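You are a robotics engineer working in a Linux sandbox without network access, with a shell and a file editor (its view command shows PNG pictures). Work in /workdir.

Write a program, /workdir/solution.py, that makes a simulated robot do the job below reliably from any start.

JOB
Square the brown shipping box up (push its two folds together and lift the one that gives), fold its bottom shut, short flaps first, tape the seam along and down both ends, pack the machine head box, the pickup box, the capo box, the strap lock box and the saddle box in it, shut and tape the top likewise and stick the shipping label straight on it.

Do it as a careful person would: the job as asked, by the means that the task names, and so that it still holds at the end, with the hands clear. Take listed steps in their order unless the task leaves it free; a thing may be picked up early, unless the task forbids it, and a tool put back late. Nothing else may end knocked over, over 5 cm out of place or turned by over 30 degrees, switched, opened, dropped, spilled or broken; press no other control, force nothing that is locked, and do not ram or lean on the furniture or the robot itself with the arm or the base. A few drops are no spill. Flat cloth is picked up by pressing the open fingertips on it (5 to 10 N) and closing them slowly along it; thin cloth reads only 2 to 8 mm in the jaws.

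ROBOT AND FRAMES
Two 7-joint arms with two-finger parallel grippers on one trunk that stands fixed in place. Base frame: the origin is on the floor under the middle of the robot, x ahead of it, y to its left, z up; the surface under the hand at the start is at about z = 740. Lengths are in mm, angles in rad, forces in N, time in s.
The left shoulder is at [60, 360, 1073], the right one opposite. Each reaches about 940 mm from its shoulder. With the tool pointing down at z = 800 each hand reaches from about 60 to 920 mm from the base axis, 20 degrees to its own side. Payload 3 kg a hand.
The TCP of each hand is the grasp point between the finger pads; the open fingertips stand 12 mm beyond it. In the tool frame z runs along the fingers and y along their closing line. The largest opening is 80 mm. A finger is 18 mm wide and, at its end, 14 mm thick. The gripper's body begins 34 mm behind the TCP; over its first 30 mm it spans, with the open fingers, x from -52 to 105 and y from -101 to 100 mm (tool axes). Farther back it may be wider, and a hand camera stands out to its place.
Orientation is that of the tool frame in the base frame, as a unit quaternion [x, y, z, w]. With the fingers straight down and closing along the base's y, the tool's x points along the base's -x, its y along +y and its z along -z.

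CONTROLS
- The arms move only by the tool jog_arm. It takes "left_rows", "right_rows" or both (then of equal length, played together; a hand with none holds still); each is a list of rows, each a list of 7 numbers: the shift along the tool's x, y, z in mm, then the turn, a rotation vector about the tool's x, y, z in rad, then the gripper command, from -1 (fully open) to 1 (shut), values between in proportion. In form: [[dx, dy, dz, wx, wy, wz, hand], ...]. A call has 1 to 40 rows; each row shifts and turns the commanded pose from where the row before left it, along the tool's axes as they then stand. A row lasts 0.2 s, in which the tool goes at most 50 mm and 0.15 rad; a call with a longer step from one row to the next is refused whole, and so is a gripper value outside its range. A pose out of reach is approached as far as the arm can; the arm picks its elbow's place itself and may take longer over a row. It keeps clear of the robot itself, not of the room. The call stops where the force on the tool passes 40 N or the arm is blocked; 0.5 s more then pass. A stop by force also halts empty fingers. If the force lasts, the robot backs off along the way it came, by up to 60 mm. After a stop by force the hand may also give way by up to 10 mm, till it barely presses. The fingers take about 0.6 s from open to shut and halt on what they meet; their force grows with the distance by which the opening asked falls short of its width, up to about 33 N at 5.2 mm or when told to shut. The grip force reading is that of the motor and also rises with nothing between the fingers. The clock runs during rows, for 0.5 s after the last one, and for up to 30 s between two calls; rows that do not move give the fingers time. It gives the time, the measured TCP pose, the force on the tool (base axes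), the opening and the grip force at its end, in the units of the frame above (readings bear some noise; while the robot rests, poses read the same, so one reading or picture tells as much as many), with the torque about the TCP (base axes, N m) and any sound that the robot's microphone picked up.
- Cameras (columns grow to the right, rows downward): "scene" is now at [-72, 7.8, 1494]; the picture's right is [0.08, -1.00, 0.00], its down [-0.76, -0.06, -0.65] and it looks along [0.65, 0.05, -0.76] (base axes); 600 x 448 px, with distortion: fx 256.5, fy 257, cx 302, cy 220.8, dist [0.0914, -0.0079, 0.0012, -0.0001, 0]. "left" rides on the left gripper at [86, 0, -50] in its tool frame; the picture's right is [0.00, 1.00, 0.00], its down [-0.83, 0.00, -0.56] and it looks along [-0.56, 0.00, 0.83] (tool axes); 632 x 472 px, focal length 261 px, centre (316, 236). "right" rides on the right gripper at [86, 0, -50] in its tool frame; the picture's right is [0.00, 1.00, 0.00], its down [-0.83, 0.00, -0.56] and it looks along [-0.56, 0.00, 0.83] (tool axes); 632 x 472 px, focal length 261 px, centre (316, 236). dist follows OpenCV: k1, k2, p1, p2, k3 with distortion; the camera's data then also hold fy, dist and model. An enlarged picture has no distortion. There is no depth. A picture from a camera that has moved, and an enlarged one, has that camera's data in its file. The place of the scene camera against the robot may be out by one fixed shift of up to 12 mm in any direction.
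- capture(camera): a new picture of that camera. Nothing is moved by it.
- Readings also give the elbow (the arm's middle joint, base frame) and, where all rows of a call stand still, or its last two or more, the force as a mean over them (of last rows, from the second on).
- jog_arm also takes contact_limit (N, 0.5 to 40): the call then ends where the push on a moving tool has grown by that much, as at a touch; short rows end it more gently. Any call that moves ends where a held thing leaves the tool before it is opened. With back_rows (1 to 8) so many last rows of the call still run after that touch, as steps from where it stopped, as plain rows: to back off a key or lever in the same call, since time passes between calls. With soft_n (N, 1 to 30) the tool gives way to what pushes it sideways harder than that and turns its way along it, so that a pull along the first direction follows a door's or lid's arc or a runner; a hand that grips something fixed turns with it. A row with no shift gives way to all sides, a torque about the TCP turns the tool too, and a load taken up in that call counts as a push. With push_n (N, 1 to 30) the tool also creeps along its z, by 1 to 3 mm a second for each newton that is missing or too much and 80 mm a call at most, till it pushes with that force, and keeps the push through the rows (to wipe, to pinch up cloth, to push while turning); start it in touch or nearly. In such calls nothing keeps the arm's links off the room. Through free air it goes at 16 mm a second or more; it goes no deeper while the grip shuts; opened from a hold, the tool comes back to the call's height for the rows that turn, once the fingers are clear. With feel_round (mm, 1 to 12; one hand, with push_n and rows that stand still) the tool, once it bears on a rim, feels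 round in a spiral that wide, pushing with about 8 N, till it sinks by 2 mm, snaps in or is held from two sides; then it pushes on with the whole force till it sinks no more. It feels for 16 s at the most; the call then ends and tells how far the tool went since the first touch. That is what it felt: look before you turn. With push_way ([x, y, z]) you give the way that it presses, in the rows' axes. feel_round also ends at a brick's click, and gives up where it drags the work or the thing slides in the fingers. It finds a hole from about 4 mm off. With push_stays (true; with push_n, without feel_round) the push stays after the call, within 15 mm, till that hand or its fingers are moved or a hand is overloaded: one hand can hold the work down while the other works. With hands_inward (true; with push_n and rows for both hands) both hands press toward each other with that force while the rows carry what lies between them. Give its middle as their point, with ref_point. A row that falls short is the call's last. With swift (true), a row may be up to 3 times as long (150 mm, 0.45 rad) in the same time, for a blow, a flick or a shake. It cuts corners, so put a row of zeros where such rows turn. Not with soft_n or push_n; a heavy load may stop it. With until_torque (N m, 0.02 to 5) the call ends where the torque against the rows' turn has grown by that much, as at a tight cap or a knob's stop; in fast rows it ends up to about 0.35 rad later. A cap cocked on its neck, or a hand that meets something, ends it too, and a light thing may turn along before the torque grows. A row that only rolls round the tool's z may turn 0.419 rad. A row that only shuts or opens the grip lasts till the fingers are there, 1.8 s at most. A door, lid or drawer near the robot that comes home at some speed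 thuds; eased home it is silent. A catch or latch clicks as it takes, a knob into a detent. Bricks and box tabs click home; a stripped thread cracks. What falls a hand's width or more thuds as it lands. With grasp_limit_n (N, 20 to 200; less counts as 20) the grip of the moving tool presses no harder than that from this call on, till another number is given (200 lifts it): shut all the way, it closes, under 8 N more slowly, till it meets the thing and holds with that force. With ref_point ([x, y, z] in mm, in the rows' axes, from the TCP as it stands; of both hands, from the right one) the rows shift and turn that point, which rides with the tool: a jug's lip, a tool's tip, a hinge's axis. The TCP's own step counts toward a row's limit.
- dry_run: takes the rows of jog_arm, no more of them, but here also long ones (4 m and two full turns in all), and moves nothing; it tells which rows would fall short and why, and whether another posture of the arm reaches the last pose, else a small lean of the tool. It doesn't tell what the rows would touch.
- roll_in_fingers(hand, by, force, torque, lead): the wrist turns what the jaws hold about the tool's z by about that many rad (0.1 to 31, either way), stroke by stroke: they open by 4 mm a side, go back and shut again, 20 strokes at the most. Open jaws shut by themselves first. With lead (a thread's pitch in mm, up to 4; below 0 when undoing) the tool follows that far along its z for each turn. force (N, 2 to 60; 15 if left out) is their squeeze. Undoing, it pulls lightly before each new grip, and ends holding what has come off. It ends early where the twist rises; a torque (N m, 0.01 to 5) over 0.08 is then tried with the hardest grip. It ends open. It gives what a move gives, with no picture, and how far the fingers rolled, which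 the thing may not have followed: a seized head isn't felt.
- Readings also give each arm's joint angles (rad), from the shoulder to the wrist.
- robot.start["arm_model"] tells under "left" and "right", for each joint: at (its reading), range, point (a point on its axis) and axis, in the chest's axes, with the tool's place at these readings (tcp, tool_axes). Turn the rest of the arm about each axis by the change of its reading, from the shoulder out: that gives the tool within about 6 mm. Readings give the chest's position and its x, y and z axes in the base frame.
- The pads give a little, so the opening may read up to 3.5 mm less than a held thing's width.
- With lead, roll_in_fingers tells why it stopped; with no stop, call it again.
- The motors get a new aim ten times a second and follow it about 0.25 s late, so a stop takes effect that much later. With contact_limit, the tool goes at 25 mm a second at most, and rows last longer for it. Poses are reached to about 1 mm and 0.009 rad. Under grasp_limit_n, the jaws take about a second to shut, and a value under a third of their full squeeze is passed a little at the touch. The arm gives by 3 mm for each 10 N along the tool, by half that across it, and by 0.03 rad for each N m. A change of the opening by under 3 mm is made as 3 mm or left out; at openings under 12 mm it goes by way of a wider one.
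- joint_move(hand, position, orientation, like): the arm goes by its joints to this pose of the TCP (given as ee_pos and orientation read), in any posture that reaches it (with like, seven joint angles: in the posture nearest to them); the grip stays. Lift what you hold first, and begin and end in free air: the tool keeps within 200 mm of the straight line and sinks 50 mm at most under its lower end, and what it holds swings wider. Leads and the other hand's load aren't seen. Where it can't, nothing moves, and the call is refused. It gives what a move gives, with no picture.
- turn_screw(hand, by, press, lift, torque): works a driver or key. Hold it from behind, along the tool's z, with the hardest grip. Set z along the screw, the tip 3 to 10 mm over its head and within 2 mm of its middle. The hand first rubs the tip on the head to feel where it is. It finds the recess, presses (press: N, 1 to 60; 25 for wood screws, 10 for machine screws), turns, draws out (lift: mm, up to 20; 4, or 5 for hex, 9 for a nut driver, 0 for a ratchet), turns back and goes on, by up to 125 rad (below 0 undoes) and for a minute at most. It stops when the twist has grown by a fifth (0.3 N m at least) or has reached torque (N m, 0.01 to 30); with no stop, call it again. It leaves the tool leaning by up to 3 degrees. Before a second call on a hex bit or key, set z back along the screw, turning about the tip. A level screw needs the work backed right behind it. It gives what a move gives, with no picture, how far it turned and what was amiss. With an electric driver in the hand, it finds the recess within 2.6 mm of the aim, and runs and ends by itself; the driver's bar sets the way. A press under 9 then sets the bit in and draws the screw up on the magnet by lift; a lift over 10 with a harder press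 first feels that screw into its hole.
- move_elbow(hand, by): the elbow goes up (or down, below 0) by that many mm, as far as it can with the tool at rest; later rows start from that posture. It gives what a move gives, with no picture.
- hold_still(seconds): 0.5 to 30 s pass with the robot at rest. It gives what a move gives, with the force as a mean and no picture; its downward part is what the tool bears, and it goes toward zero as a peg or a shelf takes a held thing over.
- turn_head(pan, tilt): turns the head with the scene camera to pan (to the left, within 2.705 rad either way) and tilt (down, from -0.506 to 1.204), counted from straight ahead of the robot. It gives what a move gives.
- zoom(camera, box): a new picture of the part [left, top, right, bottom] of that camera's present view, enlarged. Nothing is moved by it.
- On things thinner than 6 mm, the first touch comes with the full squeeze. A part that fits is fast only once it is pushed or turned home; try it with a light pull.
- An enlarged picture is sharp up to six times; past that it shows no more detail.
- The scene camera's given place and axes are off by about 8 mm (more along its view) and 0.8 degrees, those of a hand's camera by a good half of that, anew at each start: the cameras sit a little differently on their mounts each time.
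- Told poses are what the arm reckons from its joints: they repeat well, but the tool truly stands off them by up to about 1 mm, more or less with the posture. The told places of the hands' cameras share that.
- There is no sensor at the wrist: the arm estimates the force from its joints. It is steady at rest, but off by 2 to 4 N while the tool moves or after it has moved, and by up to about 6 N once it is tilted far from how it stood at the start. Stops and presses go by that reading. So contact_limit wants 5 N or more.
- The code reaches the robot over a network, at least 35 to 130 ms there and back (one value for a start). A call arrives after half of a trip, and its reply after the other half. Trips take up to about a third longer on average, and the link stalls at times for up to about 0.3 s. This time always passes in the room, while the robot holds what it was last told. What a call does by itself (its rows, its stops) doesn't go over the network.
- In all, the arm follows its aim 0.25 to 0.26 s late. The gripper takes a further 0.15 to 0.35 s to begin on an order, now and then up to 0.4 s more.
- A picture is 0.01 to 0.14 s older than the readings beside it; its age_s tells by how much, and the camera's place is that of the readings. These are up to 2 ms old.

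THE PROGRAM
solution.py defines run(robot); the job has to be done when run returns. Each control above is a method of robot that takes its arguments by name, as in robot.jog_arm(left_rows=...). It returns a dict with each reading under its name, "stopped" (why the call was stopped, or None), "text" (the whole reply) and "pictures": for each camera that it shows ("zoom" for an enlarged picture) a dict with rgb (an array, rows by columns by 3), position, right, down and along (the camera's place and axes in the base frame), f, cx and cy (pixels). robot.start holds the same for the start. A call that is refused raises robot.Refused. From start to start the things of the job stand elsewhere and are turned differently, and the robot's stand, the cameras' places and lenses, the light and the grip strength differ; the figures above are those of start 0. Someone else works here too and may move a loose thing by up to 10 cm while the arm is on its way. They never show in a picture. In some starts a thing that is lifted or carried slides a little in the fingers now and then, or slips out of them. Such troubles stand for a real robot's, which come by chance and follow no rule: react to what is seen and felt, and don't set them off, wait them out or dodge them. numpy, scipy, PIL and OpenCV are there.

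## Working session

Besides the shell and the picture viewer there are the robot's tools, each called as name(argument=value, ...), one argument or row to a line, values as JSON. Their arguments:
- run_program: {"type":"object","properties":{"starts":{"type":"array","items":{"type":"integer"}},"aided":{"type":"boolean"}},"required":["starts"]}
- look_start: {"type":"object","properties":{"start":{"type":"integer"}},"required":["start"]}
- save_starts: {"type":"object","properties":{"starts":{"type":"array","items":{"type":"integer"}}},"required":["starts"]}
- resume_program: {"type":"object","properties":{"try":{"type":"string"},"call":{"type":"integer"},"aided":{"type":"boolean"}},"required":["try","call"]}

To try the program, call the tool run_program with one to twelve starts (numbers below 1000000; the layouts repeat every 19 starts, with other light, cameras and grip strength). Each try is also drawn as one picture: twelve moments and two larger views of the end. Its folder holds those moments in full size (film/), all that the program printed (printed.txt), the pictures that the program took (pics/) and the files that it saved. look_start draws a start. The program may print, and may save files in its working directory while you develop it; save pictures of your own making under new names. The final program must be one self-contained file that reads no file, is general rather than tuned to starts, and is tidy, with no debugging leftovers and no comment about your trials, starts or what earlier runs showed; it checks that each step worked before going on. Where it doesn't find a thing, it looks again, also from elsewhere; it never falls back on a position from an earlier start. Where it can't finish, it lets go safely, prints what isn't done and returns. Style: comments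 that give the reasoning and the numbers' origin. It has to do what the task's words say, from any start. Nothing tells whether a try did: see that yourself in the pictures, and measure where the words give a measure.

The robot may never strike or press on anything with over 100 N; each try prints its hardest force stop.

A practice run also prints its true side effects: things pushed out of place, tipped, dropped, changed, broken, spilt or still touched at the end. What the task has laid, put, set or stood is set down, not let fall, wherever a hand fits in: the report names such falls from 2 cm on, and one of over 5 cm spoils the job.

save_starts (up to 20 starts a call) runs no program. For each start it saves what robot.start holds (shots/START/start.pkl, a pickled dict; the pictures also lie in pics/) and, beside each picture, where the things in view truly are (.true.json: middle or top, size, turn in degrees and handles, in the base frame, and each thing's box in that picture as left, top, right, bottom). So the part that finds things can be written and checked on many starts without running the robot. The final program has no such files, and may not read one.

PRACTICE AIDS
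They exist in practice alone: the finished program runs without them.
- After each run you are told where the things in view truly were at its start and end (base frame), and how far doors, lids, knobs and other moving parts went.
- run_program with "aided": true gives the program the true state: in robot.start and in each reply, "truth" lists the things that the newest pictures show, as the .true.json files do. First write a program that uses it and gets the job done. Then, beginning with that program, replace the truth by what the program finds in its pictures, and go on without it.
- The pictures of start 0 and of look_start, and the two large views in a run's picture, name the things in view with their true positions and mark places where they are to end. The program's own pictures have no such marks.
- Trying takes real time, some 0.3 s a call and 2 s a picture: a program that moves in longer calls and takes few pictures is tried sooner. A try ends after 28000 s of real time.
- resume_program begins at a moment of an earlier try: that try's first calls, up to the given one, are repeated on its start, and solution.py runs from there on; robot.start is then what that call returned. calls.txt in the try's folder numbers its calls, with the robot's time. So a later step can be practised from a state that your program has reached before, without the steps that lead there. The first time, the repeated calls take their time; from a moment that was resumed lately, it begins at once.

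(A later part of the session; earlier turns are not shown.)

run_program(
  starts=[58,61,64,65,66,68,69,70],
  aided=true,
)

```text
start 58: the program ran to its end; ended at 1289 s after 758 calls; force stops 0; side effects: none; picture: runs/086_start58/film.png
truly, at the start (base frame, mm): brown shipping box middle [463.0, 150.0, 742.0], turned -107.0 degrees; machine head box middle [661.0, 320.0, 759.0], turned 85.0 degrees; brown shipping box inside top [421.0, 163.0, 829.0], turned -107.0 degrees; pickup box middle [325.0, 373.0, 758.0], turned -93.0 degrees; capo box middle [446.0, 464.0, 754.0], turned 168.0 degrees; strap lock box middle [560.0, 340.0, 755.0], turned 90.0 degrees; saddle box middle [460.0, 362.0, 752.0], turned 95.0 degrees; shipping label middle [696.0, -353.0, 815.0], turned -79.0 degrees; brown shipping box back top flap middle [505.0, -42.0, 752.0], turned to 0.0 degrees (shut 90.0, open 0.0); brown shipping box left bottom flap middle [385.0, 204.0, 749.0], turned to 0.0 degrees (shut 90.0, open 0.0); brown shipping box back wall middle [414.0, -15.0, 752.0], turned to 178.0 degrees (shut 90.0, open 0.0); brown shipping box front top flap middle [554.0, 123.0, 742.0], turned to 0.0 degrees (shut 90.0, open 0.0); brown shipping box left top flap middle [558.0, 152.0, 749.0], turned to 0.0 degrees (shut 90.0, open 0.0); brown shipping box left wall middle [472.0, 178.0, 749.0], turned to 2.0 degrees (shut 90.0, open 0.0); brown shipping box front bottom flap middle [373.0, 177.0, 742.0], turned to 0.0 degrees (shut 90.0, open 0.0); brown shipping box back bottom flap middle [324.0, 12.0, 752.0], turned to 0.0 degrees (shut 90.0, open 0.0)
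truly, at the end (base frame, mm): brown shipping box middle [443.0, -17.0, 792.0], turned 134.0 degrees; machine head box middle [439.0, 99.0, 766.0], turned -140.0 degrees; brown shipping box inside top [506.0, 44.0, 748.0], turned 134.0 degrees; pickup box middle [549.0, -35.0, 765.0], turned 43.0 degrees; capo box middle [497.0, 38.0, 757.0], turned -137.0 degrees; strap lock box middle [498.0, 37.0, 786.0], turned -136.0 degrees; saddle box middle [499.0, 37.0, 814.0], turned -136.0 degrees; shipping label middle [481.0, 31.0, 845.0], turned 44.0 degrees; brown shipping box right top flap middle [455.0, 97.0, 839.0], turned to 89.9 degrees (shut 90.0, open 0.0)
truly, parts that move: brown shipping box back top flap turns from 90 (shut) to 0 (open) degrees: 0 at the start, 0 to 90.3 on the way, 90.2 at the end; brown shipping box left bottom flap turns from 90 (shut) to 0 (open) degrees: 0 at the start, 0 to 90.8 on the way, 89.7 at the end; brown shipping box back wall turns from 90 (shut) to 0 (open) degrees: 178 at the start, 83.2 to 178 on the way, 90.5 at the end; brown shipping box front top flap turns from 90 (shut) to 0 (open) degrees: 0 at the start, -0.8 to 90.3 on the way, 90.2 at the end; brown shipping box left top flap turns from 90 (shut) to 0 (open) degrees: 0 at the start, -0.9 to 90 on the way, 89.9 at the end; brown shipping box left wall turns from 90 (shut) to 0 (open) degrees: 2 at the start, 2 to 96.8 on the way, 89.5 at the end; brown shipping box front bottom flap turns from 90 (shut) to 0 (open) degrees: 0 at the start, 0 to 90.3 on the way, 90 at the end; brown shipping box back bottom flap turns from 90 (shut) to 0 (open) degrees: 0 at the start, -9.1 to 90.3 on the way, 90 at the end
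survey benc 652 44 -0.1 (0.95) cart [ 1.2 -0.4] -0.3 (1.00) leaf 775 213 -107.4 (0.91) tape [ 0.4 -2.2] 0.2 (0.89) labe [ 1.6 -2.4] 0.7 (0.95) mach [-0.  -0.3] 0.5 (0.78) pick [-0.3 -0. ] 0.4 (0.77) capo [-0.1  0.1] -0.1 (0.91) stra [0.6 0.5] 0.2 (0.89) sadd [0.1 0.5] -0.1 (0.87)
#229 Could not tape its bottom: no posture of the arms serves for the move.

start 61: the program ran to its end; ended at 1164 s after 708 calls; force stops 0; side effects: none; picture: runs/086_start61/film.png
truly, at the start (base frame, mm): brown shipping box middle [535.0, 171.0, 742.0], turned -90.0 degrees; machine head box middle [512.0, 434.0, 759.0], turned 79.0 degrees; brown shipping box inside top [490.0, 171.0, 829.0], turned -90.0 degrees; pickup box middle [399.0, 355.0, 758.0], turned 1.0 degrees; capo box middle [590.0, 375.0, 754.0], turned -92.0 degrees; strap lock box middle [669.0, 386.0, 755.0], turned -107.0 degrees; saddle box middle [809.0, 172.0, 752.0], turned -24.0 degrees; shipping label middle [680.0, -380.0, 815.0], turned -90.0 degrees; brown shipping box back bottom flap middle [441.0, -1.0, 752.0], turned to 0.0 degrees (shut 90.0, open 0.0); brown shipping box back wall middle [535.0, -1.0, 752.0], turned to 178.0 degrees (shut 90.0, open 0.0); red tape gun middle [548.0, -216.0, 769.0], turned 2.0 degrees; brown shipping box back top flap middle [629.0, -1.0, 752.0], turned to 0.0 degrees (shut 90.0, open 0.0); brown shipping box left bottom flap middle [445.0, 200.0, 749.0], turned to 0.0 degrees (shut 90.0, open 0.0); brown shipping box front bottom flap middle [441.0, 171.0, 742.0], turned to 0.0 degrees (shut 90.0, open 0.0); brown shipping box left wall middle [535.0, 200.0, 749.0], turned to 2.0 degrees (shut 90.0, open 0.0); brown shipping box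 front top flap middle [629.0, 171.0, 742.0], turned to 0.0 degrees (shut 90.0, open 0.0)
truly, at the end (base frame, mm): brown shipping box middle [449.0, -15.0, 792.0], turned 134.0 degrees; machine head box middle [436.0, 97.0, 766.0], turned 44.0 degrees; brown shipping box inside top [513.0, 45.0, 748.0], turned 134.0 degrees; pickup box middle [586.0, -1.0, 765.0], turned 43.0 degrees; capo box middle [502.0, 38.0, 757.0], turned 44.0 degrees; strap lock box middle [503.0, 35.0, 786.0], turned 44.0 degrees; saddle box middle [504.0, 36.0, 814.0], turned 43.0 degrees; shipping label middle [499.0, 19.0, 845.0], turned 43.0 degrees; brown shipping box right top flap middle [462.0, 99.0, 839.0], turned to 89.9 degrees (shut 90.0, open 0.0)
truly, parts that move: brown shipping box back bottom flap turns from 90 (shut) to 0 (open) degrees: 0 at the start, -9.6 to 90.3 on the way, 90 at the end; brown shipping box back wall turns from 90 (shut) to 0 (open) degrees: 178 at the start, 82.3 to 178 on the way, 90.4 at the end; brown shipping box back top flap turns from 90 (shut) to 0 (open) degrees: 0 at the start, 0 to 90.3 on the way, 90.1 at the end; brown shipping box left bottom flap turns from 90 (shut) to 0 (open) degrees: 0 at the start, -0.2 to 90.2 on the way, 89.7 at the end; brown shipping box front bottom flap turns from 90 (shut) to 0 (open) degrees: 0 at the start, -0.3 to 90.3 on the way, 90 at the end; brown shipping box left wall turns from 90 (shut) to 0 (open) degrees: 2 at the start, 2 to 97.7 on the way, 89.6 at the end; brown shipping box front top flap turns from 90 (shut) to 0 (open) degrees: 0 at the start, -0.8 to 90.3 on the way, 90.1 at the end; brown shipping box left top flap turns from 90 (shut) to 0 (open) degrees: 0 at the start, -0.7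 to 90 on the way, 89.8 at the end
survey benc 753 43 -0.0 (0.97) cart [-0.1 -0.5] 0.1 (1.00) leaf 876 130 -90.1 (0.98) tape [-1.3 -1.4] -0.0 (0.89) labe [ 0.2 -1.5] 0.1 (0.91) mach [-1.1 -0.7] -0.1 (0.77) pick [ 1.1 -1.6] -0.7 (0.70) capo [-0.9 -0.1] -0.3 (0.78) stra [-0.6 -0.2] -0.3 (0.78) sadd [-0.5  0.4] -1.1 (0.75)
#307 Could not pack the machine head box: the machine head box is not in the fingers.
#435 Could not pack the strap lock box: stopped (left hand): the held thing left the tool; the commanded pose is now the measured one.

start 64: the program ran to its end; ended at 1046 s after 655 calls; force stops 0; side effects: none; picture: runs/086_start64/film.png
truly, at the start (base frame, mm): brown shipping box middle [535.0, 171.0, 742.0], turned -90.0 degrees; machine head box middle [717.0, 415.0, 759.0], turned 73.0 degrees; brown shipping box inside top [490.0, 171.0, 829.0], turned -90.0 degrees; pickup box middle [402.0, 385.0, 758.0], turned 135.0 degrees; capo box middle [596.0, 448.0, 754.0], turned -57.0 degrees; strap lock box middle [803.0, 151.0, 755.0], turned 128.0 degrees; saddle box middle [788.0, -21.0, 752.0], turned -13.0 degrees; shipping label middle [680.0, -380.0, 815.0], turned -90.0 degrees; brown shipping box back bottom flap middle [441.0, -1.0, 752.0], turned to 0.0 degrees (shut 90.0, open 0.0); brown shipping box back wall middle [535.0, -1.0, 752.0], turned to 178.0 degrees (shut 90.0, open 0.0); red tape gun middle [549.0, -216.0, 769.0], turned 2.0 degrees; brown shipping box back top flap middle [629.0, -1.0, 752.0], turned to 0.0 degrees (shut 90.0, open 0.0); brown shipping box left bottom flap middle [445.0, 200.0, 749.0], turned to 0.0 degrees (shut 90.0, open 0.0); brown shipping box left wall middle [535.0, 200.0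, 749.0], turned to 2.0 degrees (shut 90.0, open 0.0); brown shipping box front bottom flap middle [441.0, 171.0, 742.0], turned to 0.0 degrees (shut 90.0, open 0.0); brown shipping box left top flap middle [625.0, 200.0, 749.0], turned to 0.0 degrees (shut 90.0, open 0.0)
truly, at the end (base frame, mm): brown shipping box middle [467.0, -32.0, 792.0], turned 135.0 degrees; machine head box middle [453.0, 80.0, 766.0], turned -136.0 degrees; pickup box middle [570.0, -49.0, 765.0], turned -135.0 degrees; capo box middle [519.0, 22.0, 757.0], turned 45.0 degrees; strap lock box middle [520.0, 19.0, 786.0], turned -136.0 degrees; saddle box middle [520.0, 20.0, 814.0], turned 45.0 degrees; shipping label middle [515.0, 4.0, 845.0], turned 44.0 degrees
truly, parts that move: brown shipping box back bottom flap turns from 90 (shut) to 0 (open) degrees: 0 at the start, -8.6 to 90.3 on the way, 90 at the end; brown shipping box back wall turns from 90 (shut) to 0 (open) degrees: 178 at the start, 82.8 to 178 on the way, 90.2 at the end; brown shipping box back top flap turns from 90 (shut) to 0 (open) degrees: 0 at the start, -0.2 to 90.3 on the way, 90 at the end; brown shipping box left bottom flap turns from 90 (shut) to 0 (open) degrees: 0 at the start, 0 to 90.3 on the way, 89.7 at the end; brown shipping box left wall turns from 90 (shut) to 0 (open) degrees: 2 at the start, 2 to 97.2 on the way, 89.8 at the end; brown shipping box front bottom flap turns from 90 (shut) to 0 (open) degrees: 0 at the start, -0.2 to 90.3 on the way, 90 at the end; brown shipping box left top flap turns from 90 (shut) to 0 (open) degrees: 0 at the start, -1.1 to 90 on the way, 89.8 at the end; brown shipping box front top flap turns from 90 (shut) to 0 (open) degrees: 0 at the start, -1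 to 90.3 on the way, 90.1 at the end
survey benc 752 43 -0.0 (0.97) cart [ 0.3 -0.3] 0.0 (1.00) leaf 876 130 -90.0 (0.98) tape [-0.4 -1.7] -0.0 (0.90) labe [-0.  -1.8] 0.1 (0.90) mach [-0.5  0.3] 0.1 (0.83) pick [-1.2  0.6] 0.7 (0.73) capo [-1.   0.5] 0.5 (0.86) stra [ 0.4 -0.1] -0.6 (0.90) sadd [ 0.3 -0.1] -0.2 (0.75)
#577 Could not lay the label on it: the left arm would touch the wall, the bench or the head.

start 65: the program ran to its end; ended at 641 s after 388 calls; force stops 0; side effects: none; picture: runs/086_start65/film.png
truly, at the start (base frame, mm): brown shipping box middle [435.0, 171.0, 742.0], turned -90.0 degrees; machine head box middle [410.0, 380.0, 759.0], turned -86.0 degrees; brown shipping box inside top [390.0, 171.0, 829.0], turned -90.0 degrees; pickup box middle [304.0, 435.0, 758.0], turned 163.0 degrees; capo box middle [490.0, 375.0, 754.0], turned -92.0 degrees; strap lock box middle [706.0, 172.0, 755.0], turned -102.0 degrees; saddle box middle [669.0, 288.0, 752.0], turned 158.0 degrees; shipping label middle [580.0, -380.0, 815.0], turned -90.0 degrees; brown shipping box back top flap middle [529.0, -1.0, 752.0], turned to 0.0 degrees (shut 90.0, open 0.0); brown shipping box back wall middle [435.0, -1.0, 752.0], turned to 178.0 degrees (shut 90.0, open 0.0); brown shipping box front top flap middle [529.0, 171.0, 742.0], turned to 0.0 degrees (shut 90.0, open 0.0); brown shipping box left bottom flap middle [345.0, 200.0, 749.0], turned to 0.0 degrees (shut 90.0, open 0.0); brown shipping box left wall middle [435.0, 200.0, 749.0], turned to 2.0 degrees (shut 90.0, open 0.0); brown shipping box left top flap middle [525.0, 200.0, 749.0], turned to 0.0 degrees (shut 90.0, open 0.0); shipping box leaflet middle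 [869.0, 130.0, 873.0], turned -90.0 degrees; brown shipping box front bottom flap middle [341.0, 171.0, 742.0], turned to 0.0 degrees (shut 90.0, open 0.0)
truly, at the end (base frame, mm): brown shipping box middle [441.0, -3.0, 877.0], turned -46.0 degrees; machine head box middle [410.0, 380.0, 759.0], turned -86.0 degrees; brown shipping box inside top [504.0, 58.0, 922.0], turned -46.0 degrees; pickup box middle [304.0, 435.0, 758.0], turned 163.0 degrees; capo box middle [490.0, 375.0, 754.0], turned -92.0 degrees; strap lock box middle [706.0, 172.0, 755.0], turned -102.0 degrees; saddle box middle [669.0, 288.0, 752.0], turned 158.0 degrees; shipping label middle [580.0, -380.0, 815.0], turned -90.0 degrees; brown shipping box left bottom flap middle [453.0, 111.0, 924.0], turned to 90.0 degrees (shut 90.0, open 0.0); brown shipping box left wall middle [423.0, 142.0, 877.0], turned to 89.8 degrees (shut 90.0, open 0.0); brown shipping box back bottom flap middle [536.0, 89.0, 928.0], turned to 90.3 degrees (shut 90.0, open 0.0); brown shipping box front bottom flap middle [472.0, 28.0, 928.0], turned to 90.3 degrees (shut 90.0, open 0.0)
truly, parts that move: brown shipping box back top flap turns from 90 (shut) to 0 (open) degrees: 0 at the start, 0 to 2.5 on the way, 1.5 at the end; brown shipping box back wall turns from 90 (shut) to 0 (open) degrees: 178 at the start, 82.4 to 178 on the way, 90.2 at the end; brown shipping box front top flap turns from 90 (shut) to 0 (open) degrees: 0 at the start, -0.2 to 1.4 on the way, -0.2 at the end; brown shipping box left bottom flap turns from 90 (shut) to 0 (open) degrees: 0 at the start, 0 to 90.5 on the way, 90 at the end; brown shipping box left wall turns from 90 (shut) to 0 (open) degrees: 2 at the start,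 2 to 97.6 on the way, 89.8 at the end; brown shipping box left top flap turns from 90 (shut) to 0 (open) degrees: 0 at the start, -0.5 to 0 on the way, -0.5 at the end; brown shipping box front bottom flap turns from 90 (shut) to 0 (open) degrees: 0 at the start, -0.4 to 90.3 on the way, 90.3 at the end; brown shipping box back bottom flap turns from 90 (shut) to 0 (open) degrees: 0 at the start, -9.7 to 90.3 on the way, 90.3 at the end
survey benc 653 44 -0.0 (0.96) cart [ 0.5 -0.8] 0.0 (1.00) leaf 775 130 -90.2 (0.98) tape [-1.7 -2.3] -0.1 (0.91) labe [ 0.3 -2.5] 0.1 (0.90) mach [-0.6 -0.8] -0.2 (0.88) pick [-1.2  0.5] -0.6 (0.86) capo [-0.2 -0.6] -0.2 (0.88) stra [ 0.2 -0.2] -0.0 (0.97) sadd [-0.5  0.1] -0.0 (0.84)
#208 Could not tape its bottom: the right hand met nothing to press on.
#306 Could not tape its bottom: no tape came off along the near end.
#358 Could not tape its bottom: the right hand met nothing to press on.
FAILED step 6

start 66: the program ran to its end; ended at 1119 s after 719 calls; force stops 0; side effects: none; picture: runs/086_start66/film.png
truly, at the start (base frame, mm): brown shipping box middle [412.0, 186.0, 742.0], turned -80.0 degrees; machine head box middle [425.0, 393.0, 759.0], turned 63.0 degrees; brown shipping box inside top [368.0, 178.0, 829.0], turned -80.0 degrees; pickup box middle [297.0, 440.0, 758.0], turned -85.0 degrees; capo box middle [703.0, 165.0, 754.0], turned 151.0 degrees; strap lock box middle [638.0, 312.0, 755.0], turned -166.0 degrees; saddle box middle [647.0, 50.0, 752.0], turned -29.0 degrees; shipping label middle [691.0, -356.0, 815.0], turned -65.0 degrees; brown shipping box back top flap middle [536.0, 34.0, 752.0], turned to 0.0 degrees (shut 90.0, open 0.0); brown shipping box left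 top flap middle [496.0, 231.0, 749.0], turned to 0.0 degrees (shut 90.0, open 0.0); brown shipping box front top flap middle [505.0, 203.0, 742.0], turned to 0.0 degrees (shut 90.0, open 0.0); brown shipping box back wall middle [443.0, 17.0, 752.0], turned to 178.0 degrees (shut 90.0, open 0.0); brown shipping box left wall middle [407.0, 215.0, 749.0], turned to 2.0 degrees (shut 90.0, open 0.0); red tape gun middle [441.0, -238.0, 769.0], turned 17.0 degrees; label feeder middle [715.0, -346.0, 777.0], turned -65.0 degrees; brown shipping box left bottom flap middle [318.0, 199.0, 749.0], turned to 0.0 degrees (shut 90.0, open 0.0)
truly, at the end (base frame, mm): brown shipping box middle [454.0, -16.0, 792.0], turned 134.0 degrees; machine head box middle [464.0, 119.0, 766.0], turned 44.0 degrees; capo box middle [505.0, 38.0, 757.0], turned 44.0 degrees; strap lock box middle [506.0, 36.0, 786.0], turned 44.0 degrees; saddle box middle [508.0, 37.0, 814.0], turned 44.0 degrees; shipping label middle [497.0, 20.0, 845.0], turned 45.0 degrees; brown shipping box right top flap middle [466.0, 98.0, 839.0], turned to 89.9 degrees (shut 90.0, open 0.0)
truly, parts that move: brown shipping box back top flap turns from 90 (shut) to 0 (open) degrees: 0 at the start, 0 to 90.3 on the way, 90.1 at the end; brown shipping box left top flap turns from 90 (shut) to 0 (open) degrees: 0 at the start, -0.7 to 90 on the way, 89.9 at the end; brown shipping box front top flap turns from 90 (shut) to 0 (open) degrees: 0 at the start, -0.6 to 90.3 on the way, 90.1 at the end; brown shipping box back wall turns from 90 (shut) to 0 (open) degrees: 178 at the start, 82.8 to 178 on the way, 90.2 at the end; brown shipping box left wall turns from 90 (shut) to 0 (open) degrees: 2 at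 the start, 2 to 97.2 on the way, 89.8 at the end; brown shipping box left bottom flap turns from 90 (shut) to 0 (open) degrees: 0 at the start, -0.1 to 90.7 on the way, 89.7 at the end; brown shipping box back bottom flap turns from 90 (shut) to 0 (open) degrees: 0 at the start, -9.6 to 90.3 on the way, 90 at the end; brown shipping box front bottom flap turns from 90 (shut) to 0 (open) degrees: 0 at the start, -0.3 to 90.3 on the way, 90 at the end
survey benc 652 42 0.2 (0.93) cart [-0.5  0. ] -0.5 (0.99) leaf 805 197 -84.5 (0.97) tape [-2.   0.2] 0.1 (0.89) labe [-2.4 -0.6] 0.3 (0.83) mach [-2.7  0.9] 0.3 (0.75) pick [-2.1  2.7] -0.0 (0.70) capo [1.1 0.1] -0.3 (0.84) stra [-1.3  0.4] -0.6 (0.92) sadd [0.8 0.6] -0.7 (0.76)

start 68: the program ran to its end; ended at 674 s after 403 calls; force stops 0; side effects: post gun is still touched; picture: runs/086_start68/film.png
truly, at the start (base frame, mm): brown shipping box middle [418.0, 205.0, 742.0], turned -65.0 degrees; machine head box middle [504.0, 436.0, 759.0], turned -84.0 degrees; brown shipping box inside top [378.0, 186.0, 829.0], turned -65.0 degrees; pickup box middle [370.0, 399.0, 758.0], turned 35.0 degrees; capo box middle [705.0, 399.0, 754.0], turned 84.0 degrees; strap lock box middle [655.0, 276.0, 755.0], turned -50.0 degrees; saddle box middle [691.0, -63.0, 752.0], turned 75.0 degrees; shipping label middle [489.0, -379.0, 815.0], turned -111.0 degrees; brown shipping box back top flap middle [577.0, 90.0, 752.0], turned to 0.0 degrees (shut 90.0, open 0.0); brown shipping box back wall middle [492.0, 49.0, 752.0], turned to 178.0 degrees (shut 90.0, open 0.0); brown shipping box left wall middle [406.0, 231.0, 749.0], turned to 2.0 degrees (shut 90.0, open 0.0); brown shipping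 box back bottom flap middle [407.0, 9.0, 752.0], turned to 0.0 degrees (shut 90.0, open 0.0); shipping box leaflet middle [868.0, 75.0, 873.0], turned -97.0 degrees; brown shipping box left bottom flap middle [324.0, 192.0, 749.0], turned to 0.0 degrees (shut 90.0, open 0.0); brown shipping box left top flap middle [488.0, 270.0, 749.0], turned to 0.0 degrees (shut 90.0, open 0.0); red tape gun middle [516.0, -208.0, 769.0], turned 5.0 degrees
truly, at the end (base frame, mm): brown shipping box middle [456.0, -17.0, 877.0], turned -46.0 degrees; machine head box middle [504.0, 436.0, 759.0], turned -84.0 degrees; brown shipping box inside top [518.0, 44.0, 922.0], turned -46.0 degrees; pickup box middle [370.0, 399.0, 758.0], turned 35.0 degrees; capo box middle [705.0, 399.0, 754.0], turned 84.0 degrees; strap lock box middle [655.0, 276.0, 755.0], turned -50.0 degrees; saddle box middle [604.0, 399.0, 752.0], turned -78.0 degrees; shipping label middle [489.0, -379.0, 815.0], turned -111.0 degrees; red tape gun middle [453.0, -247.0, 899.0], turned 4.0 degrees; label feeder middle [513.0, -388.0, 777.0], turned -111.0 degrees; brown shipping box front top flap middle [455.0, -18.0, 783.0], turned to -0.3 degrees (shut 90.0, open 0.0); brown shipping box front bottom flap middle [487.0, 13.0, 928.0], turned to 90.2 degrees (shut 90.0, open 0.0); brown shipping box left bottom flap middle [467.0, 96.0, 924.0], turned to 90.0 degrees (shut 90.0, open 0.0); brown shipping box back bottom flap middle [551.0, 74.0, 928.0], turned to 90.3 degrees (shut 90.0, open 0.0); brown shipping box left wall middle [437.0, 127.0, 877.0], turned to 89.6 degrees (shut 90.0, open 0.0); brown shipping box left top flap middle [437.0, 128.0, 787.0], turned to -0.6 degrees (shut 90.0, open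 0.0)
truly, parts that move: brown shipping box back top flap turns from 90 (shut) to 0 (open) degrees: 0 at the start, 0 to 2.5 on the way, 1.8 at the end; brown shipping box back wall turns from 90 (shut) to 0 (open) degrees: 178 at the start, 82.3 to 178 on the way, 90.4 at the end; brown shipping box left wall turns from 90 (shut) to 0 (open) degrees: 2 at the start, 2 to 97.7 on the way, 89.6 at the end; brown shipping box back bottom flap turns from 90 (shut) to 0 (open) degrees: 0 at the start, -9.7 to 90.3 on the way, 90.3 at the end; brown shipping box left bottom flap turns from 90 (shut) to 0 (open) degrees: 0 at the start, -0.2 to 90.8 on the way, 90 at the end; brown shipping box left top flap turns from 90 (shut) to 0 (open) degrees: 0 at the start, -0.6 to 0 on the way, -0.6 at the end; brown shipping box front top flap turns from 90 (shut) to 0 (open) degrees: 0 at the start, -0.3 to 1.4 on the way, -0.3 at the end; brown shipping box front bottom flap turns from 90 (shut) to 0 (open) degrees: 0 at the start, -0.3 to 90.3 on the way, 90.2 at the end
survey benc 651 42 -0.1 (0.96) cart [-0.   0.3] -0.2 (0.99) leaf 774 85 -97.0 (0.97) tape [ 0.8 -0.6] 0.3 (0.89) labe [ 2.2 -0.8] 0.0 (0.94) mach [-1.8  1.6] 0.3 (0.81) pick [-1.  -0.9] -0.9 (0.82) capo [-1.4  0.8] 0.5 (0.85) stra [-0.   2.3] 0.6 (0.90) sadd [-1.2  2.2] 0.2 (0.81)
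#258 Could not tape its bottom: no tape came off along the near end.
#279 Could not tape its bottom: stopped in row 7 (right hand): the held thing left the tool; the commanded pose is now the measured one.
#396 Could not tape its bottom: no posture of the arms serves for the move.
FAILED step 6

start 69: the program ran to its end; ended at 1272 s after 736 calls; force stops 0; side effects: none; picture: runs/086_start69/film.png
truly, at the start (base frame, mm): brown shipping box middle [372.0, 176.0, 742.0], turned -91.0 degrees; machine head box middle [415.0, 397.0, 759.0], turned -90.0 degrees; brown shipping box inside top [328.0, 177.0, 829.0], turned -91.0 degrees; pickup box middle [321.0, 425.0, 758.0], turned 25.0 degrees; capo box middle [485.0, 365.0, 754.0], turned 77.0 degrees; strap lock box middle [664.0, 444.0, 755.0], turned 171.0 degrees; saddle box middle [632.0, 67.0, 752.0], turned 167.0 degrees; shipping label middle [584.0, -415.0, 815.0], turned -74.0 degrees; shipping box leaflet middle [875.0, 124.0, 873.0], turned -75.0 degrees; brown shipping box back top flap middle [463.0, 2.0, 752.0], turned to 0.0 degrees (shut 90.0, open 0.0); brown shipping box left wall middle [373.0, 205.0, 749.0], turned to 2.0 degrees (shut 90.0, open 0.0); red tape gun middle [428.0, -192.0, 769.0], turned -3.0 degrees; brown shipping box left top flap middle [463.0, 203.0, 749.0], turned to 0.0 degrees (shut 90.0, open 0.0); brown shipping box left bottom flap middle [282.0, 207.0, 749.0], turned to 0.0 degrees (shut 90.0, open 0.0); brown shipping box front top flap middle [466.0, 174.0, 742.0], turned to 0.0 degrees (shut 90.0, open 0.0); brown shipping box back wall middle [369.0, 4.0, 752.0], turned to 178.0 degrees (shut 90.0, open 0.0)
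truly, at the end (base frame, mm): brown shipping box middle [452.0, -16.0, 792.0], turned 133.0 degrees; machine head box middle [465.0, 122.0, 766.0], turned -136.0 degrees; brown shipping box inside top [516.0, 44.0, 748.0], turned 133.0 degrees; pickup box middle [555.0, -32.0, 765.0], turned -136.0 degrees; capo box middle [503.0, 38.0, 757.0], turned -136.0 degrees; strap lock box middle [505.0, 36.0, 786.0], turned 44.0 degrees; saddle box middle [504.0, 35.0, 814.0], turned -136.0 degrees; shipping label middle [495.0, 24.0, 845.0], turned 44.0 degrees; brown shipping box right top flap middle [466.0, 99.0, 839.0], turned to 89.9 degrees (shut 90.0, open 0.0)
truly, parts that move: brown shipping box back top flap turns from 90 (shut) to 0 (open) degrees: 0 at the start, 0 to 90.3 on the way, 90.2 at the end; brown shipping box left wall turns from 90 (shut) to 0 (open) degrees: 2 at the start, 2 to 97.8 on the way, 89.1 at the end; brown shipping box left top flap turns from 90 (shut) to 0 (open) degrees: 0 at the start, -0.7 to 90 on the way, 89.9 at the end; brown shipping box left bottom flap turns from 90 (shut) to 0 (open) degrees: 0 at the start, 0 to 90.6 on the way, 89.7 at the end; brown shipping box front top flap turns from 90 (shut) to 0 (open) degrees: 0 at the start, -0.9 to 90.3 on the way, 90.2 at the end; brown shipping box back wall turns from 90 (shut) to 0 (open) degrees: 178 at the start, 82.2 to 178 on the way, 90.9 at the end; brown shipping box front bottom flap turns from 90 (shut) to 0 (open) degrees: 0 at the start, 0 to 90.3 on the way, 90 at the end; brown shipping box back bottom flap turns from 90 (shut) to 0 (open) degrees: 0 at the start, -8.7 to 90.3 on the way, 90 at the end
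survey benc 652 43 0.2 (0.97) cart [-1.  -0.4] -0.2 (1.00) leaf 784 101 -75.2 (0.98) tape [-1.9 -0.9] -0.4 (0.82) labe [-2.  -1.4] 0.1 (0.85) mach [-1.7  1.6] 0.1 (0.75) pick [-1.7 -2.3] 0.2 (0.65) capo [-1.4  0.9] 0.2 (0.83) stra [-1.7 -0.1] -1.2 (0.91) sadd [ 0.7 -0. ] -0.1 (0.80)

start 70: the program ran to its end; ended at 1103 s after 677 calls; force stops 0; side effects: none; picture: runs/086_start70/film.png
truly, at the start (base frame, mm): brown shipping box middle [497.0, 162.0, 742.0], turned -94.0 degrees; machine head box middle [616.0, 475.0, 759.0], turned 23.0 degrees; brown shipping box inside top [453.0, 166.0, 829.0], turned -94.0 degrees; pickup box middle [463.0, 466.0, 758.0], turned -49.0 degrees; capo box middle [633.0, 337.0, 754.0], turned 42.0 degrees; strap lock box middle [793.0, 187.0, 755.0], turned -173.0 degrees; saddle box middle [739.0, 86.0, 752.0], turned 167.0 degrees; shipping label middle [584.0, -392.0, 815.0], turned -126.0 degrees; brown shipping box back bottom flap middle [390.0, -2.0, 752.0], turned to 0.0 degrees (shut 90.0, open 0.0); brown shipping box left wall middle [499.0, 191.0, 749.0], turned to 2.0 degrees (shut 90.0, open 0.0); brown shipping box back wall middle [484.0, -9.0, 752.0], turned to 178.0 degrees (shut 90.0, open 0.0); brown shipping box left top flap middle [590.0, 184.0, 749.0], turned to 0.0 degrees (shut 90.0, open 0.0); brown shipping box left bottom flap middle [409.0, 198.0, 749.0], turned to 0.0 degrees (shut 90.0, open 0.0); brown shipping box front top flap middle [591.0, 155.0, 742.0], turned to 0.0 degrees (shut 90.0, open 0.0); brown shipping box front bottom flap middle [403.0, 169.0, 742.0], turned to 0.0 degrees (shut 90.0, open 0.0); brown shipping box back top flap middle [578.0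, -16.0, 752.0], turned to 0.0 degrees (shut 90.0, open 0.0)
truly, at the end (base frame, mm): brown shipping box middle [443.0, -13.0, 792.0], turned 134.0 degrees; machine head box middle [440.0, 102.0, 766.0], turned -142.0 degrees; brown shipping box inside top [506.0, 49.0, 748.0], turned 134.0 degrees; pickup box middle [553.0, -29.0, 765.0], turned 44.0 degrees; capo box middle [495.0, 43.0, 757.0], turned -136.0 degrees; strap lock box middle [498.0, 42.0, 786.0], turned 44.0 degrees; saddle box middle [497.0, 42.0, 814.0], turned -135.0 degrees; shipping label middle [485.0, 31.0, 845.0], turned 45.0 degrees; brown shipping box right top flap middle [455.0, 101.0, 839.0], turned to 89.9 degrees (shut 90.0, open 0.0)
truly, parts that move: brown shipping box back bottom flap turns from 90 (shut) to 0 (open) degrees: 0 at the start, -9.6 to 90.3 on the way, 90 at the end; brown shipping box left wall turns from 90 (shut) to 0 (open) degrees: 2 at the start, 2 to 97.9 on the way, 89.8 at the end; brown shipping box back wall turns from 90 (shut) to 0 (open) degrees: 178 at the start, 82.1 to 178 on the way, 90.2 at the end; brown shipping box left top flap turns from 90 (shut) to 0 (open) degrees: 0 at the start, -0.8 to 90 on the way, 89.9 at the end; brown shipping box left bottom flap turns from 90 (shut) to 0 (open) degrees: 0 at the start, 0 to 91.1 on the way, 89.7 at the end; brown shipping box front top flap turns from 90 (shut) to 0 (open) degrees: 0 at the start, 0 to 90.3 on the way, 90.2 at the end; brown shipping box front bottom flap turns from 90 (shut) to 0 (open) degrees: 0 at the start, -0.4 to 90.3 on the way, 90 at the end; brown shipping box back top flap turns from 90 (shut) to 0 (open) degrees: 0 at the start, 0 to 90.3 on the way, 90.2 at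 the end
survey benc 752 43 -0.0 (0.94) cart [ 0.1 -0.2] 0.4 (1.00) leaf 917 230 -86.9 (0.98) tape [-0.9 -1.1] 0.0 (0.92) labe [ 1.3 -1.5] 0.0 (0.93) mach [-0.1 -1.6] -0.3 (0.67) pick [-1.4  0.9] -0.3 (0.80) capo [-0.  -1.3] 0.3 (0.73) stra [-0.3 -0.3] -0.5 (0.96) sadd [0.4 0.7] -0.6 (0.78)
#423 Could not pack the strap lock box: the strap lock box is not in the fingers.
```

```bash
cd /workdir; sed -n '/== step 6/,$p' runs/086_start65/trace.txt | grep -v "REFUSED\|^   plan" | cut -c1-175 | head -90
```

```text
== step 6 at call 160, clock 264, real 739: tape its bottom
   286 #175 key = self.ready({key: within(befo r F[ 0.4  0.2 -1. ] d[-0.   0.  -0.6] w50.4
   look #178 tape gun slr share 0.88 of 1833 moved [-0.9 -1.4] -0.1  ERR [-1.4 -0.6] -0.1  2s
   288 #179 move(chain([over, near]))          r F[ 1.6 -0.1 -0.4] d[ 0.2 -0.3  0.3] w50.4
   290 #180 move(down, contact_limit=12)       r F[-0.3 -1.2  3.3] d[-1.3  0.3  0.9] w50.4
   292 #181 if not take({"right": HANDLE_WIDTH r F[-1.2 -0.6  4.4] d[-1.2  0.5  0.5] w22.1
   295 #182 move(lift, step=20)                r F[-0.4 -0.6 -4.4] d[-0.2 -0.1  0.1] w22.1
   look #189 carton sl share 0.76 of 1531 moved [-0.8 -0.8] -0.3  ERR [ 1.3 -0.6] -0.1 BOX [453.0, -18.0, 877.0] y-46.0 t90 bbf:41.9 fbf:41.8 lbf:87.2 lw:89.4 rbf:87.2 rw:89.4
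   held #192 tape gun shift [-1.   0.   1.1] turn [-0.  -0.1  0. ] ERR [-0.6 -0.5 -0.6]
   315 #193 move(chain([over, down]), step=12, l F[-0.6  1.2 23.7] d[0.9 0.9 7.8] w78.1 | r F[ 1.  -0.4 -7.4] d[-0.  -0.2  0.3] w22.1
   316 #194 go(1, 10)                          l F[-0.5  1.1 23.8] d[0.9 0.9 7.8] w78.1 | r F[ 0.9 -0.9 -6.4] d[-0.7 -0.3  0.7] w22.1
   317 #195 feel(-X, 4.5, 6 + WALL_GIVE)       l F[-1.   1.3 23.9] d[0.9 0.9 7.8] w78.1 | r F[ 1.7 -1.3 -6.4] d[ 0.1 -0.3  0.2] w22.1
   318 #196 feel(-X, 4.5, 6 + WALL_GIVE)       l F[-0.9  1.2 23.8] d[0.9 0.9 7.8] w78.1 | r F[ 1.2 -1.4 -6.9] d[ 0.1 -0.4  0.7] w22.1
   319 #197 feel(-X, 4.5, 6 + WALL_GIVE)       l F[-0.9  1.2 23.8] d[0.9 0.9 7.8] w78.1 | r F[ 0.7 -0.4 -6.8] d[-0.  -0.7  0.3] w22.1
   320 #198 feel(-X, 4.5, 6 + WALL_GIVE)       l F[-1.   1.5 23.9] d[0.9 0.9 7.8] w78.1 | r F[ 1.6 -0.9 -7.1] d[-0.2 -1.1  0.4] w22.1
   321 #199 feel(-X, 4.5, 6 + WALL_GIVE)       l F[-1.6  1.4 24.2] d[0.9 0.9 7.8] w78.1 | r F[ 3.9 -2.3 -7.2] d[ 0.4 -1.4  0.3] w22.1
   322 #200 feel(-X, 4.5, 6 + WALL_GIVE)       l F[-1.   1.2 23.8] d[0.8 0.9 7.8] w78.1 | r F[ 3.7 -4.  -6.8] d[ 0.6 -1.   0.6] w22.1
   323 #201 feel(-X, 4.5, 6 + WALL_GIVE)       l F[-1.4  1.3 24. ] d[0.8 0.9 7.8] w78.1 | r F[ 3.8 -4.3 -6.5] d[ 0.7 -1.8  0.6] w22.1
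   324 #202 feel(-X, 4.5, 6 + WALL_GIVE)       l F[-1.5  1.2 24.1] d[0.8 0.9 7.8] w78.1 | r F[ 2.9 -3.9 -6.3] d[ 1.1 -2.1  0.7] w22.4
   325 #203 feel(-X, 4.5, 6 + WALL_GIVE)       l F[-1.4  1.3 23.9] d[0.8 0.9 7.8] w78.1 | r F[ 3.3 -4.3 -6.6] d[ 1.5 -1.9  0.8] w22.4
   326 #204 feel(-X, 4.5, 6 + WALL_GIVE)       l F[-1.2  1.3 23.8] d[0.8 0.9 7.8] w78.1 | r F[ 3.5 -4.3 -7.1] d[ 1.2 -2.   0.9] w22.7
   327 #205 feel(-X, 4.5, 6 + WALL_GIVE)       l F[-1.2  1.3 23.8] d[0.8 0.9 7.8] w78.1 | r F[ 3.2 -4.1 -7.2] d[ 1.7 -2.3  1. ] w22.7
   328 #206 feel(-X, 4.5, 6 + WALL_GIVE)       l F[-0.9  1.3 23.4] d[0.8 0.9 7.8] w78.1 | r F[ 3.6 -4.  -6.4] d[ 2.  -2.4  0.7] w23.0
   329 #207 feel(-X, 4.5, 6 + WALL_GIVE)       l F[-1.5  1.3 23.9] d[0.8 0.9 7.8] w78.1 | r F[ 4.  -3.8 -6.3] d[ 2.2 -2.7  0.6] w23.0
   330 #208 feel(-X, 4.5, 6 + WALL_GIVE)       l F[-1.2  0.8 23.8] d[0.8 0.9 7.8] w78.1 | r F[ 3.8 -4.9 -6. ] d[ 1.7 -2.   1.2] w23.2
Could not tape its bottom: the right hand met nothing to press on.
   331 #209 self.move({hand: [shifted(self.aim l F[-1.2  1.3 23.8] d[0.8 0.9 7.8] w78.1 | r F[ 4.3 -3.5 -7. ] d[ 1.2 -1.7  0.2] w23.5
   332 #210 self.move({hand: [shifted(self.aim l F[-0.8  0.9 23.4] d[0.8 0.9 7.8] w78.1 | r F[ 1.7 -0.5 -6.9] d[-0.  -0.5 -0.1] w22.1
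   334 #211 self.move({hand: [shifted(self.aim l F[-1.1  1.3 23.5] d[0.8 0.9 7.8] w78.1 | r F[ 0.9 -1.  -7.8] d[ 0.2 -1.2  0.3] w22.1
   335 #212 self.grip({hand: min(80, self.open l F[-1.2  1.  23.7] d[0.8 0.9 7.8] w78.1 | r F[ 0.8 -0.9 -7.7] d[ 0.2 -1.   0.1] w22.1
   336 #213 self.move({hand: [shifted(self.aim l F[-0.9  0.1  0.9] d[-0.7  0.2 -0.2] w80.1 | r F[ 1.  -0.8 -7.9] d[ 0.6 -1.1 -0.2] w22.1
   posture off by 0.13
   351 #222 move(near, step=25)                r F[ 1.4  0.1 -5.8] d[-0.2  0.6  0.8] w22.1
   352 #223 move(down, step=8)                 r F[ 0.1 -0.9 -4. ] d[0.  0.8 0.4] w22.1
   354 #224 grip({"right": 50})                r F[ 0.4 -0.7 -0.6] d[0.  0.7 0.3] w50.1
   355 #225 move(lift)                         r F[ 0.3  0.1 -2. ] d[0.2 0.8 0.1] w50.1
   look #242 tape gun slr share 0.88 of 1820 moved [-0.6 -1.6] -0.1  ERR [-1.2 -0.7] 0.1  3s
   389 #243 move(chain([over, near]))          r F[ 0.3 -0.1 -0.1] d[-0.7 -0.6  0.3] w50.1
   391 #244 move(down, contact_limit=12)       r F[-2.6  0.9  3.2] d[-1.8 -0.5  0.9] w50.1
   393 #245 if not take({"right": HANDLE_WIDTH r F[-1.6  0.9  3.8] d[-1.7 -0.5  0.6] w22.1
   396 #246 move(lift, step=20)                r F[ 0.7  0.4 -5.8] d[ 0.4 -0.6  0.2] w22.1
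   posture off by 0.28
   look #255 carton sl share 0.74 of 1370 moved [-14.6  -1.5] -0.4  ERR [-1.6 -0.8] 0.3 BOX [440.0, -7.0, 877.0] y-46.0 t90 bbf:51.8 fbf:51.8 lbf:87.5 lw:89.8 rbf:87.6 rw:89.8
   held #258 tape gun shift [-0.7  0.   0.2] turn [ 0. -0. -0.] ERR [-0.6 -0.5  0.8]
   417 #259 move(chain([over, down]), step=12, l F[-0.2 -1.2 23.9] d[0.8 0.4 8. ] w78.4 | r F[ 1.  -1.6 -5.4] d[-0.1  0.2  0.5] w22.1
   419 #260 go(1, 10)                          l F[ 0.2 -1.6 23.8] d[0.9 0.5 8. ] w78.7 | r F[ 2.  -0.3 -7.2] d[0.1 0.1 0.5] w22.1
   420 #261 feel(-X, 4.5, 6 + WALL_GIVE)       l F[-0.2 -1.1 23.7] d[0.9 0.5 8. ] w78.7 | r F[ 1.2 -0.4 -7.3] d[-0.1 -0.1  0.1] w22.1
   421 #262 feel(-X, 4.5, 6 + WALL_GIVE)       l F[-0.1 -1.  23.8] d[0.9 0.5 8. ] w78.7 | r F[ 1.9 -0.9 -6.5] d[-0.  -0.1 -0.4] w22.1
   422 #263 feel(-X, 4.5, 6 + WALL_GIVE)       l F[ 0.4 -1.3 23.8] d[0.9 0.5 8. ] w78.7 | r F[ 0.8 -1.2 -6.9] d[-0.2 -0.3 -0.1] w22.1
   423 #264 feel(-X, 4.5, 6 + WALL_GIVE)       l F[ 0.  -1.4 23.8] d[0.9 0.5 8. ] w78.7 | r F[ 1.1 -1.3 -6.7] d[ 0.4 -0.5 -0.2] w22.1
   424 #265 feel(-X, 4.5, 6 + WALL_GIVE)       l F[ 0.1 -1.2 23.6] d[0.9 0.5 8. ] w78.7 | r F[ 1.1 -1.1 -6.6] d[ 0.3 -0.3  0.3] w22.1
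   425 #266 feel(-X, 4.5, 6 + WALL_GIVE)       l F[ 0.3 -1.1 23.7] d[0.9 0.5 8. ] w78.7 | r F[ 2.5 -1.4 -7. ] d[ 0.7 -0.6  0.6] w22.1
   426 #267 feel(-X, 4.5, 6 + WALL_GIVE)       l F[ 0.1 -0.9 23.7] d[0.9 0.5 7.9] w78.7 | r F[ 3.8 -2.9 -6.6] d[ 1.5 -0.6  0.3] w22.1
   427 #268 feel(-X, 4.5, 6 + WALL_GIVE)       l F[-0.1 -1.1 23.8] d[0.9 0.5 7.9] w78.7 | r F[ 4.4 -1.7 -6.7] d[ 1.6 -0.6  0.4] w22.1
   428 #269 feel(-X, 4.5, 6 + WALL_GIVE)       l F[-0.3 -0.9 23.8] d[0.9 0.5 7.9] w78.7 | r F[ 5.1 -1.8 -6.6] d[ 1.4 -1.   0.4] w22.1
   429 #270 feel(-X, 4.5, 6 + WALL_GIVE)       l F[ 0.1 -0.8 23.6] d[0.9 0.5 7.9] w78.7 | r F[ 4.6 -2.2 -6.7] d[ 1.8 -1.5  1.2] w22.4
   430 #271 feel(-X, 4.5, 6 + WALL_GIVE)       l F[-0.2 -0.8 23.7] d[0.9 0.5 7.9] w78.7 | r F[ 5.2 -3.1 -6. ] d[ 1.8 -1.1  1. ] w22.4
   439 #273 laid = {"near end": go(2, 5)}      l F[ 0.6 -1.6 23.3] d[0.9 0.6 8. ] w78.7 | r F[ 2.3 -1.2 -5.6] d[-0.2  0.4 -0.7] w22.1
   440 #274 feel(-Z, 10, 4 + TOP_GIVE)         l F[ 0.4 -1.2 23.6] d[0.9 0.6 8. ] w78.7 | r F[ 2.3 -0.8 -4.7] d[ 0.1  0.4 -0.4] w22.1
   441 #275 feel(-Z, 10, 4 + TOP_GIVE)         l F[ 0.3 -0.9 23.6] d[0.9 0.6 8. ] w78.7 | r F[ 1.6 -0.8 -3.7] d[0.1 0.4 0.1] w22.1
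   NOTE #276 jog_arm ['heard: rip']
   442 #276 feel(-Z, 10, 4 + TOP_GIVE)         l F[ 0.6 -1.1 23.4] d[0.8 0.5 7.9] w78.7 | r F[ 2.8 -1.   6.1] d[-0.3  0.2  3.1] w22.1
   NOTE #277 jog_arm ['heard: rip']
   444 #277 go(3, 6)                           l F[ 0.9 -1.  23.4] d[0.9 0.6 7.9] w78.7 | r F[ 1.5 -2.1  0.9] d[ 0.7 -0.7  3.1] w22.1
   446 #278 move({"left": over["left"]}, step= l F[-1.5  0.2 -0.5] d[ 0.2 -0.2  0.6] w80.1
   NOTE #279 joint_move ['heard: rip']
   456 #282 move(down, step=15, last=GENTLY)   l F[-6.8  1.3 17.4] d[0.3 0.9 8. ] w79.8
   NOTE #283 jog_arm ['heard: rip, rip, rip, rip']
   462 #283 laid["seam"] = go(4, 10)           l F[-5.5  1.5 17.3] d[0.8 1.3 7.9] w79.8 | r F[ 0.6 -1.  -0.8] d[-0.4  0.1  0.6] w22.1
   469 #284 laid["far end"] = go(5, 5) | go(6, l F[-5.3  2.4 17.1] d[1.1 1.  8. ] w79.8 | r F[-0.8  2.3 -6.6] d[-1.4  0.5 -0.7] w22.1
   472 #285 laid["far end"] = go(5, 5) | go(6, l F[-5.2  2.1 17.3] d[1.1 0.9 8. ] w79.8 | r F[-1.7  2.6 -5.8] d[-0.7  0.9 -0.2] w23.2
   477 #286 go(7, 4)                           l F[-5.2  2.2 17. ] d[1.2 0.9 8. ] w79.8 | r F[ 1.5  2.2 -6.3] d[ 0.9 -0.4 -0.4] w23.5
   478 #287 move({"right": [shifted(aim["right l F[-5.3  1.8 17.4] d[1.2 0.9 8. ] w79.8 | r F[ 1.5  2.3 -5.7] d[ 0.2 -0.2  0.2] w23.5
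   479 #288 move({"right": [shifted(aim["right l F[-5.   1.7 17.2] d[1.2 0.9 8. ] w79.8 | r F[-1.3  3.2 -4. ] d[-1.   0.7  0.7] w23.5
   480 #289 move({"right": [shifted(aim["right l F[-4.   0.9 16.9] d[1.4 0.7 8. ] w79.8 | r F[-3.8  4.8 -3.1] d[-2.2  2.   1.9] w23.5
   481 #290 move({"right": [shifted(aim["right l F[-2.9  0.1 16.7] d[1.6 0.5 8. ] w79.8 | r F[-5.9  5.9 -1.4] d[-3.4  2.2  3. ] w23.8
   482 #291 move({"right": [shifted(aim["right l F[-2.5 -0.4 16.4] d[1.6 0.5 7.8] w79.8 | r F[-6.2  7.5  0. ] d[-4.4  2.8  3.1] w24.1
   NOTE #292 jog_arm ['heard: snap']
   484 #292 go(8, 8)                           l F[-3.4 -0.5 17.2] d[1.5 0.5 7.8] w79.8 | r F[ 2.6 -0.8 -5.6] d[ 1.1 -0.3 -0.5] w23.8
   485 #293 move(over)                         l F[-2.8  0.4 -2.8] d[ 0.4 -0.1  0.8] w80.1 | r F[ 2.7 -0.8 -6.5] d[ 1.6 -0.2 -0.7] w23.8
   511 #303 move(near, step=25)                r F[ 1.4  0.1 -5.4] d[ 0.2 -0.9  0.5] w22.1
   513 #304 move(down, step=8)                 r F[ 1.4  0.7 -5. ] d[0.1 0.1 0.6] w22.1
   514 #305 grip({"right": 50})                r F[ 0.9  0.2 -0.9] d[0.1 0.3 0.8] w50.1
   516 #306 move(lift)                         r F[ 1.1  0.1 -0.6] d[-0.1 -0.6  0.7] w50.1
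Could not tape its bottom: no tape came off along the near end.
   look #323 tape gun slr share 0.86 of 1831 moved [-0.6 -1.2] -0.1  ERR [-0.9 -0.9] 0.3  3s
   547 #324 move(chain([over, near]))          r F[ 0.9 -1.3 -1.7] d[0.2 0.  0.4] w50.1
   549 #325 move(down, contact_limit=12)       r F[-0.6 -0.3  4.6] d[-0.9  0.6  1.1] w50.1
   551 #326 if not take({"right": HANDLE_WIDTH r F[-0.7 -0.3  2.1] d[-0.5  0.6  0.9] w22.1
   554 #327 move(lift, step=20)                r F[ 0.6 -0.3 -4.6] d[ 0.2 -0.5  0.5] w22.1
```

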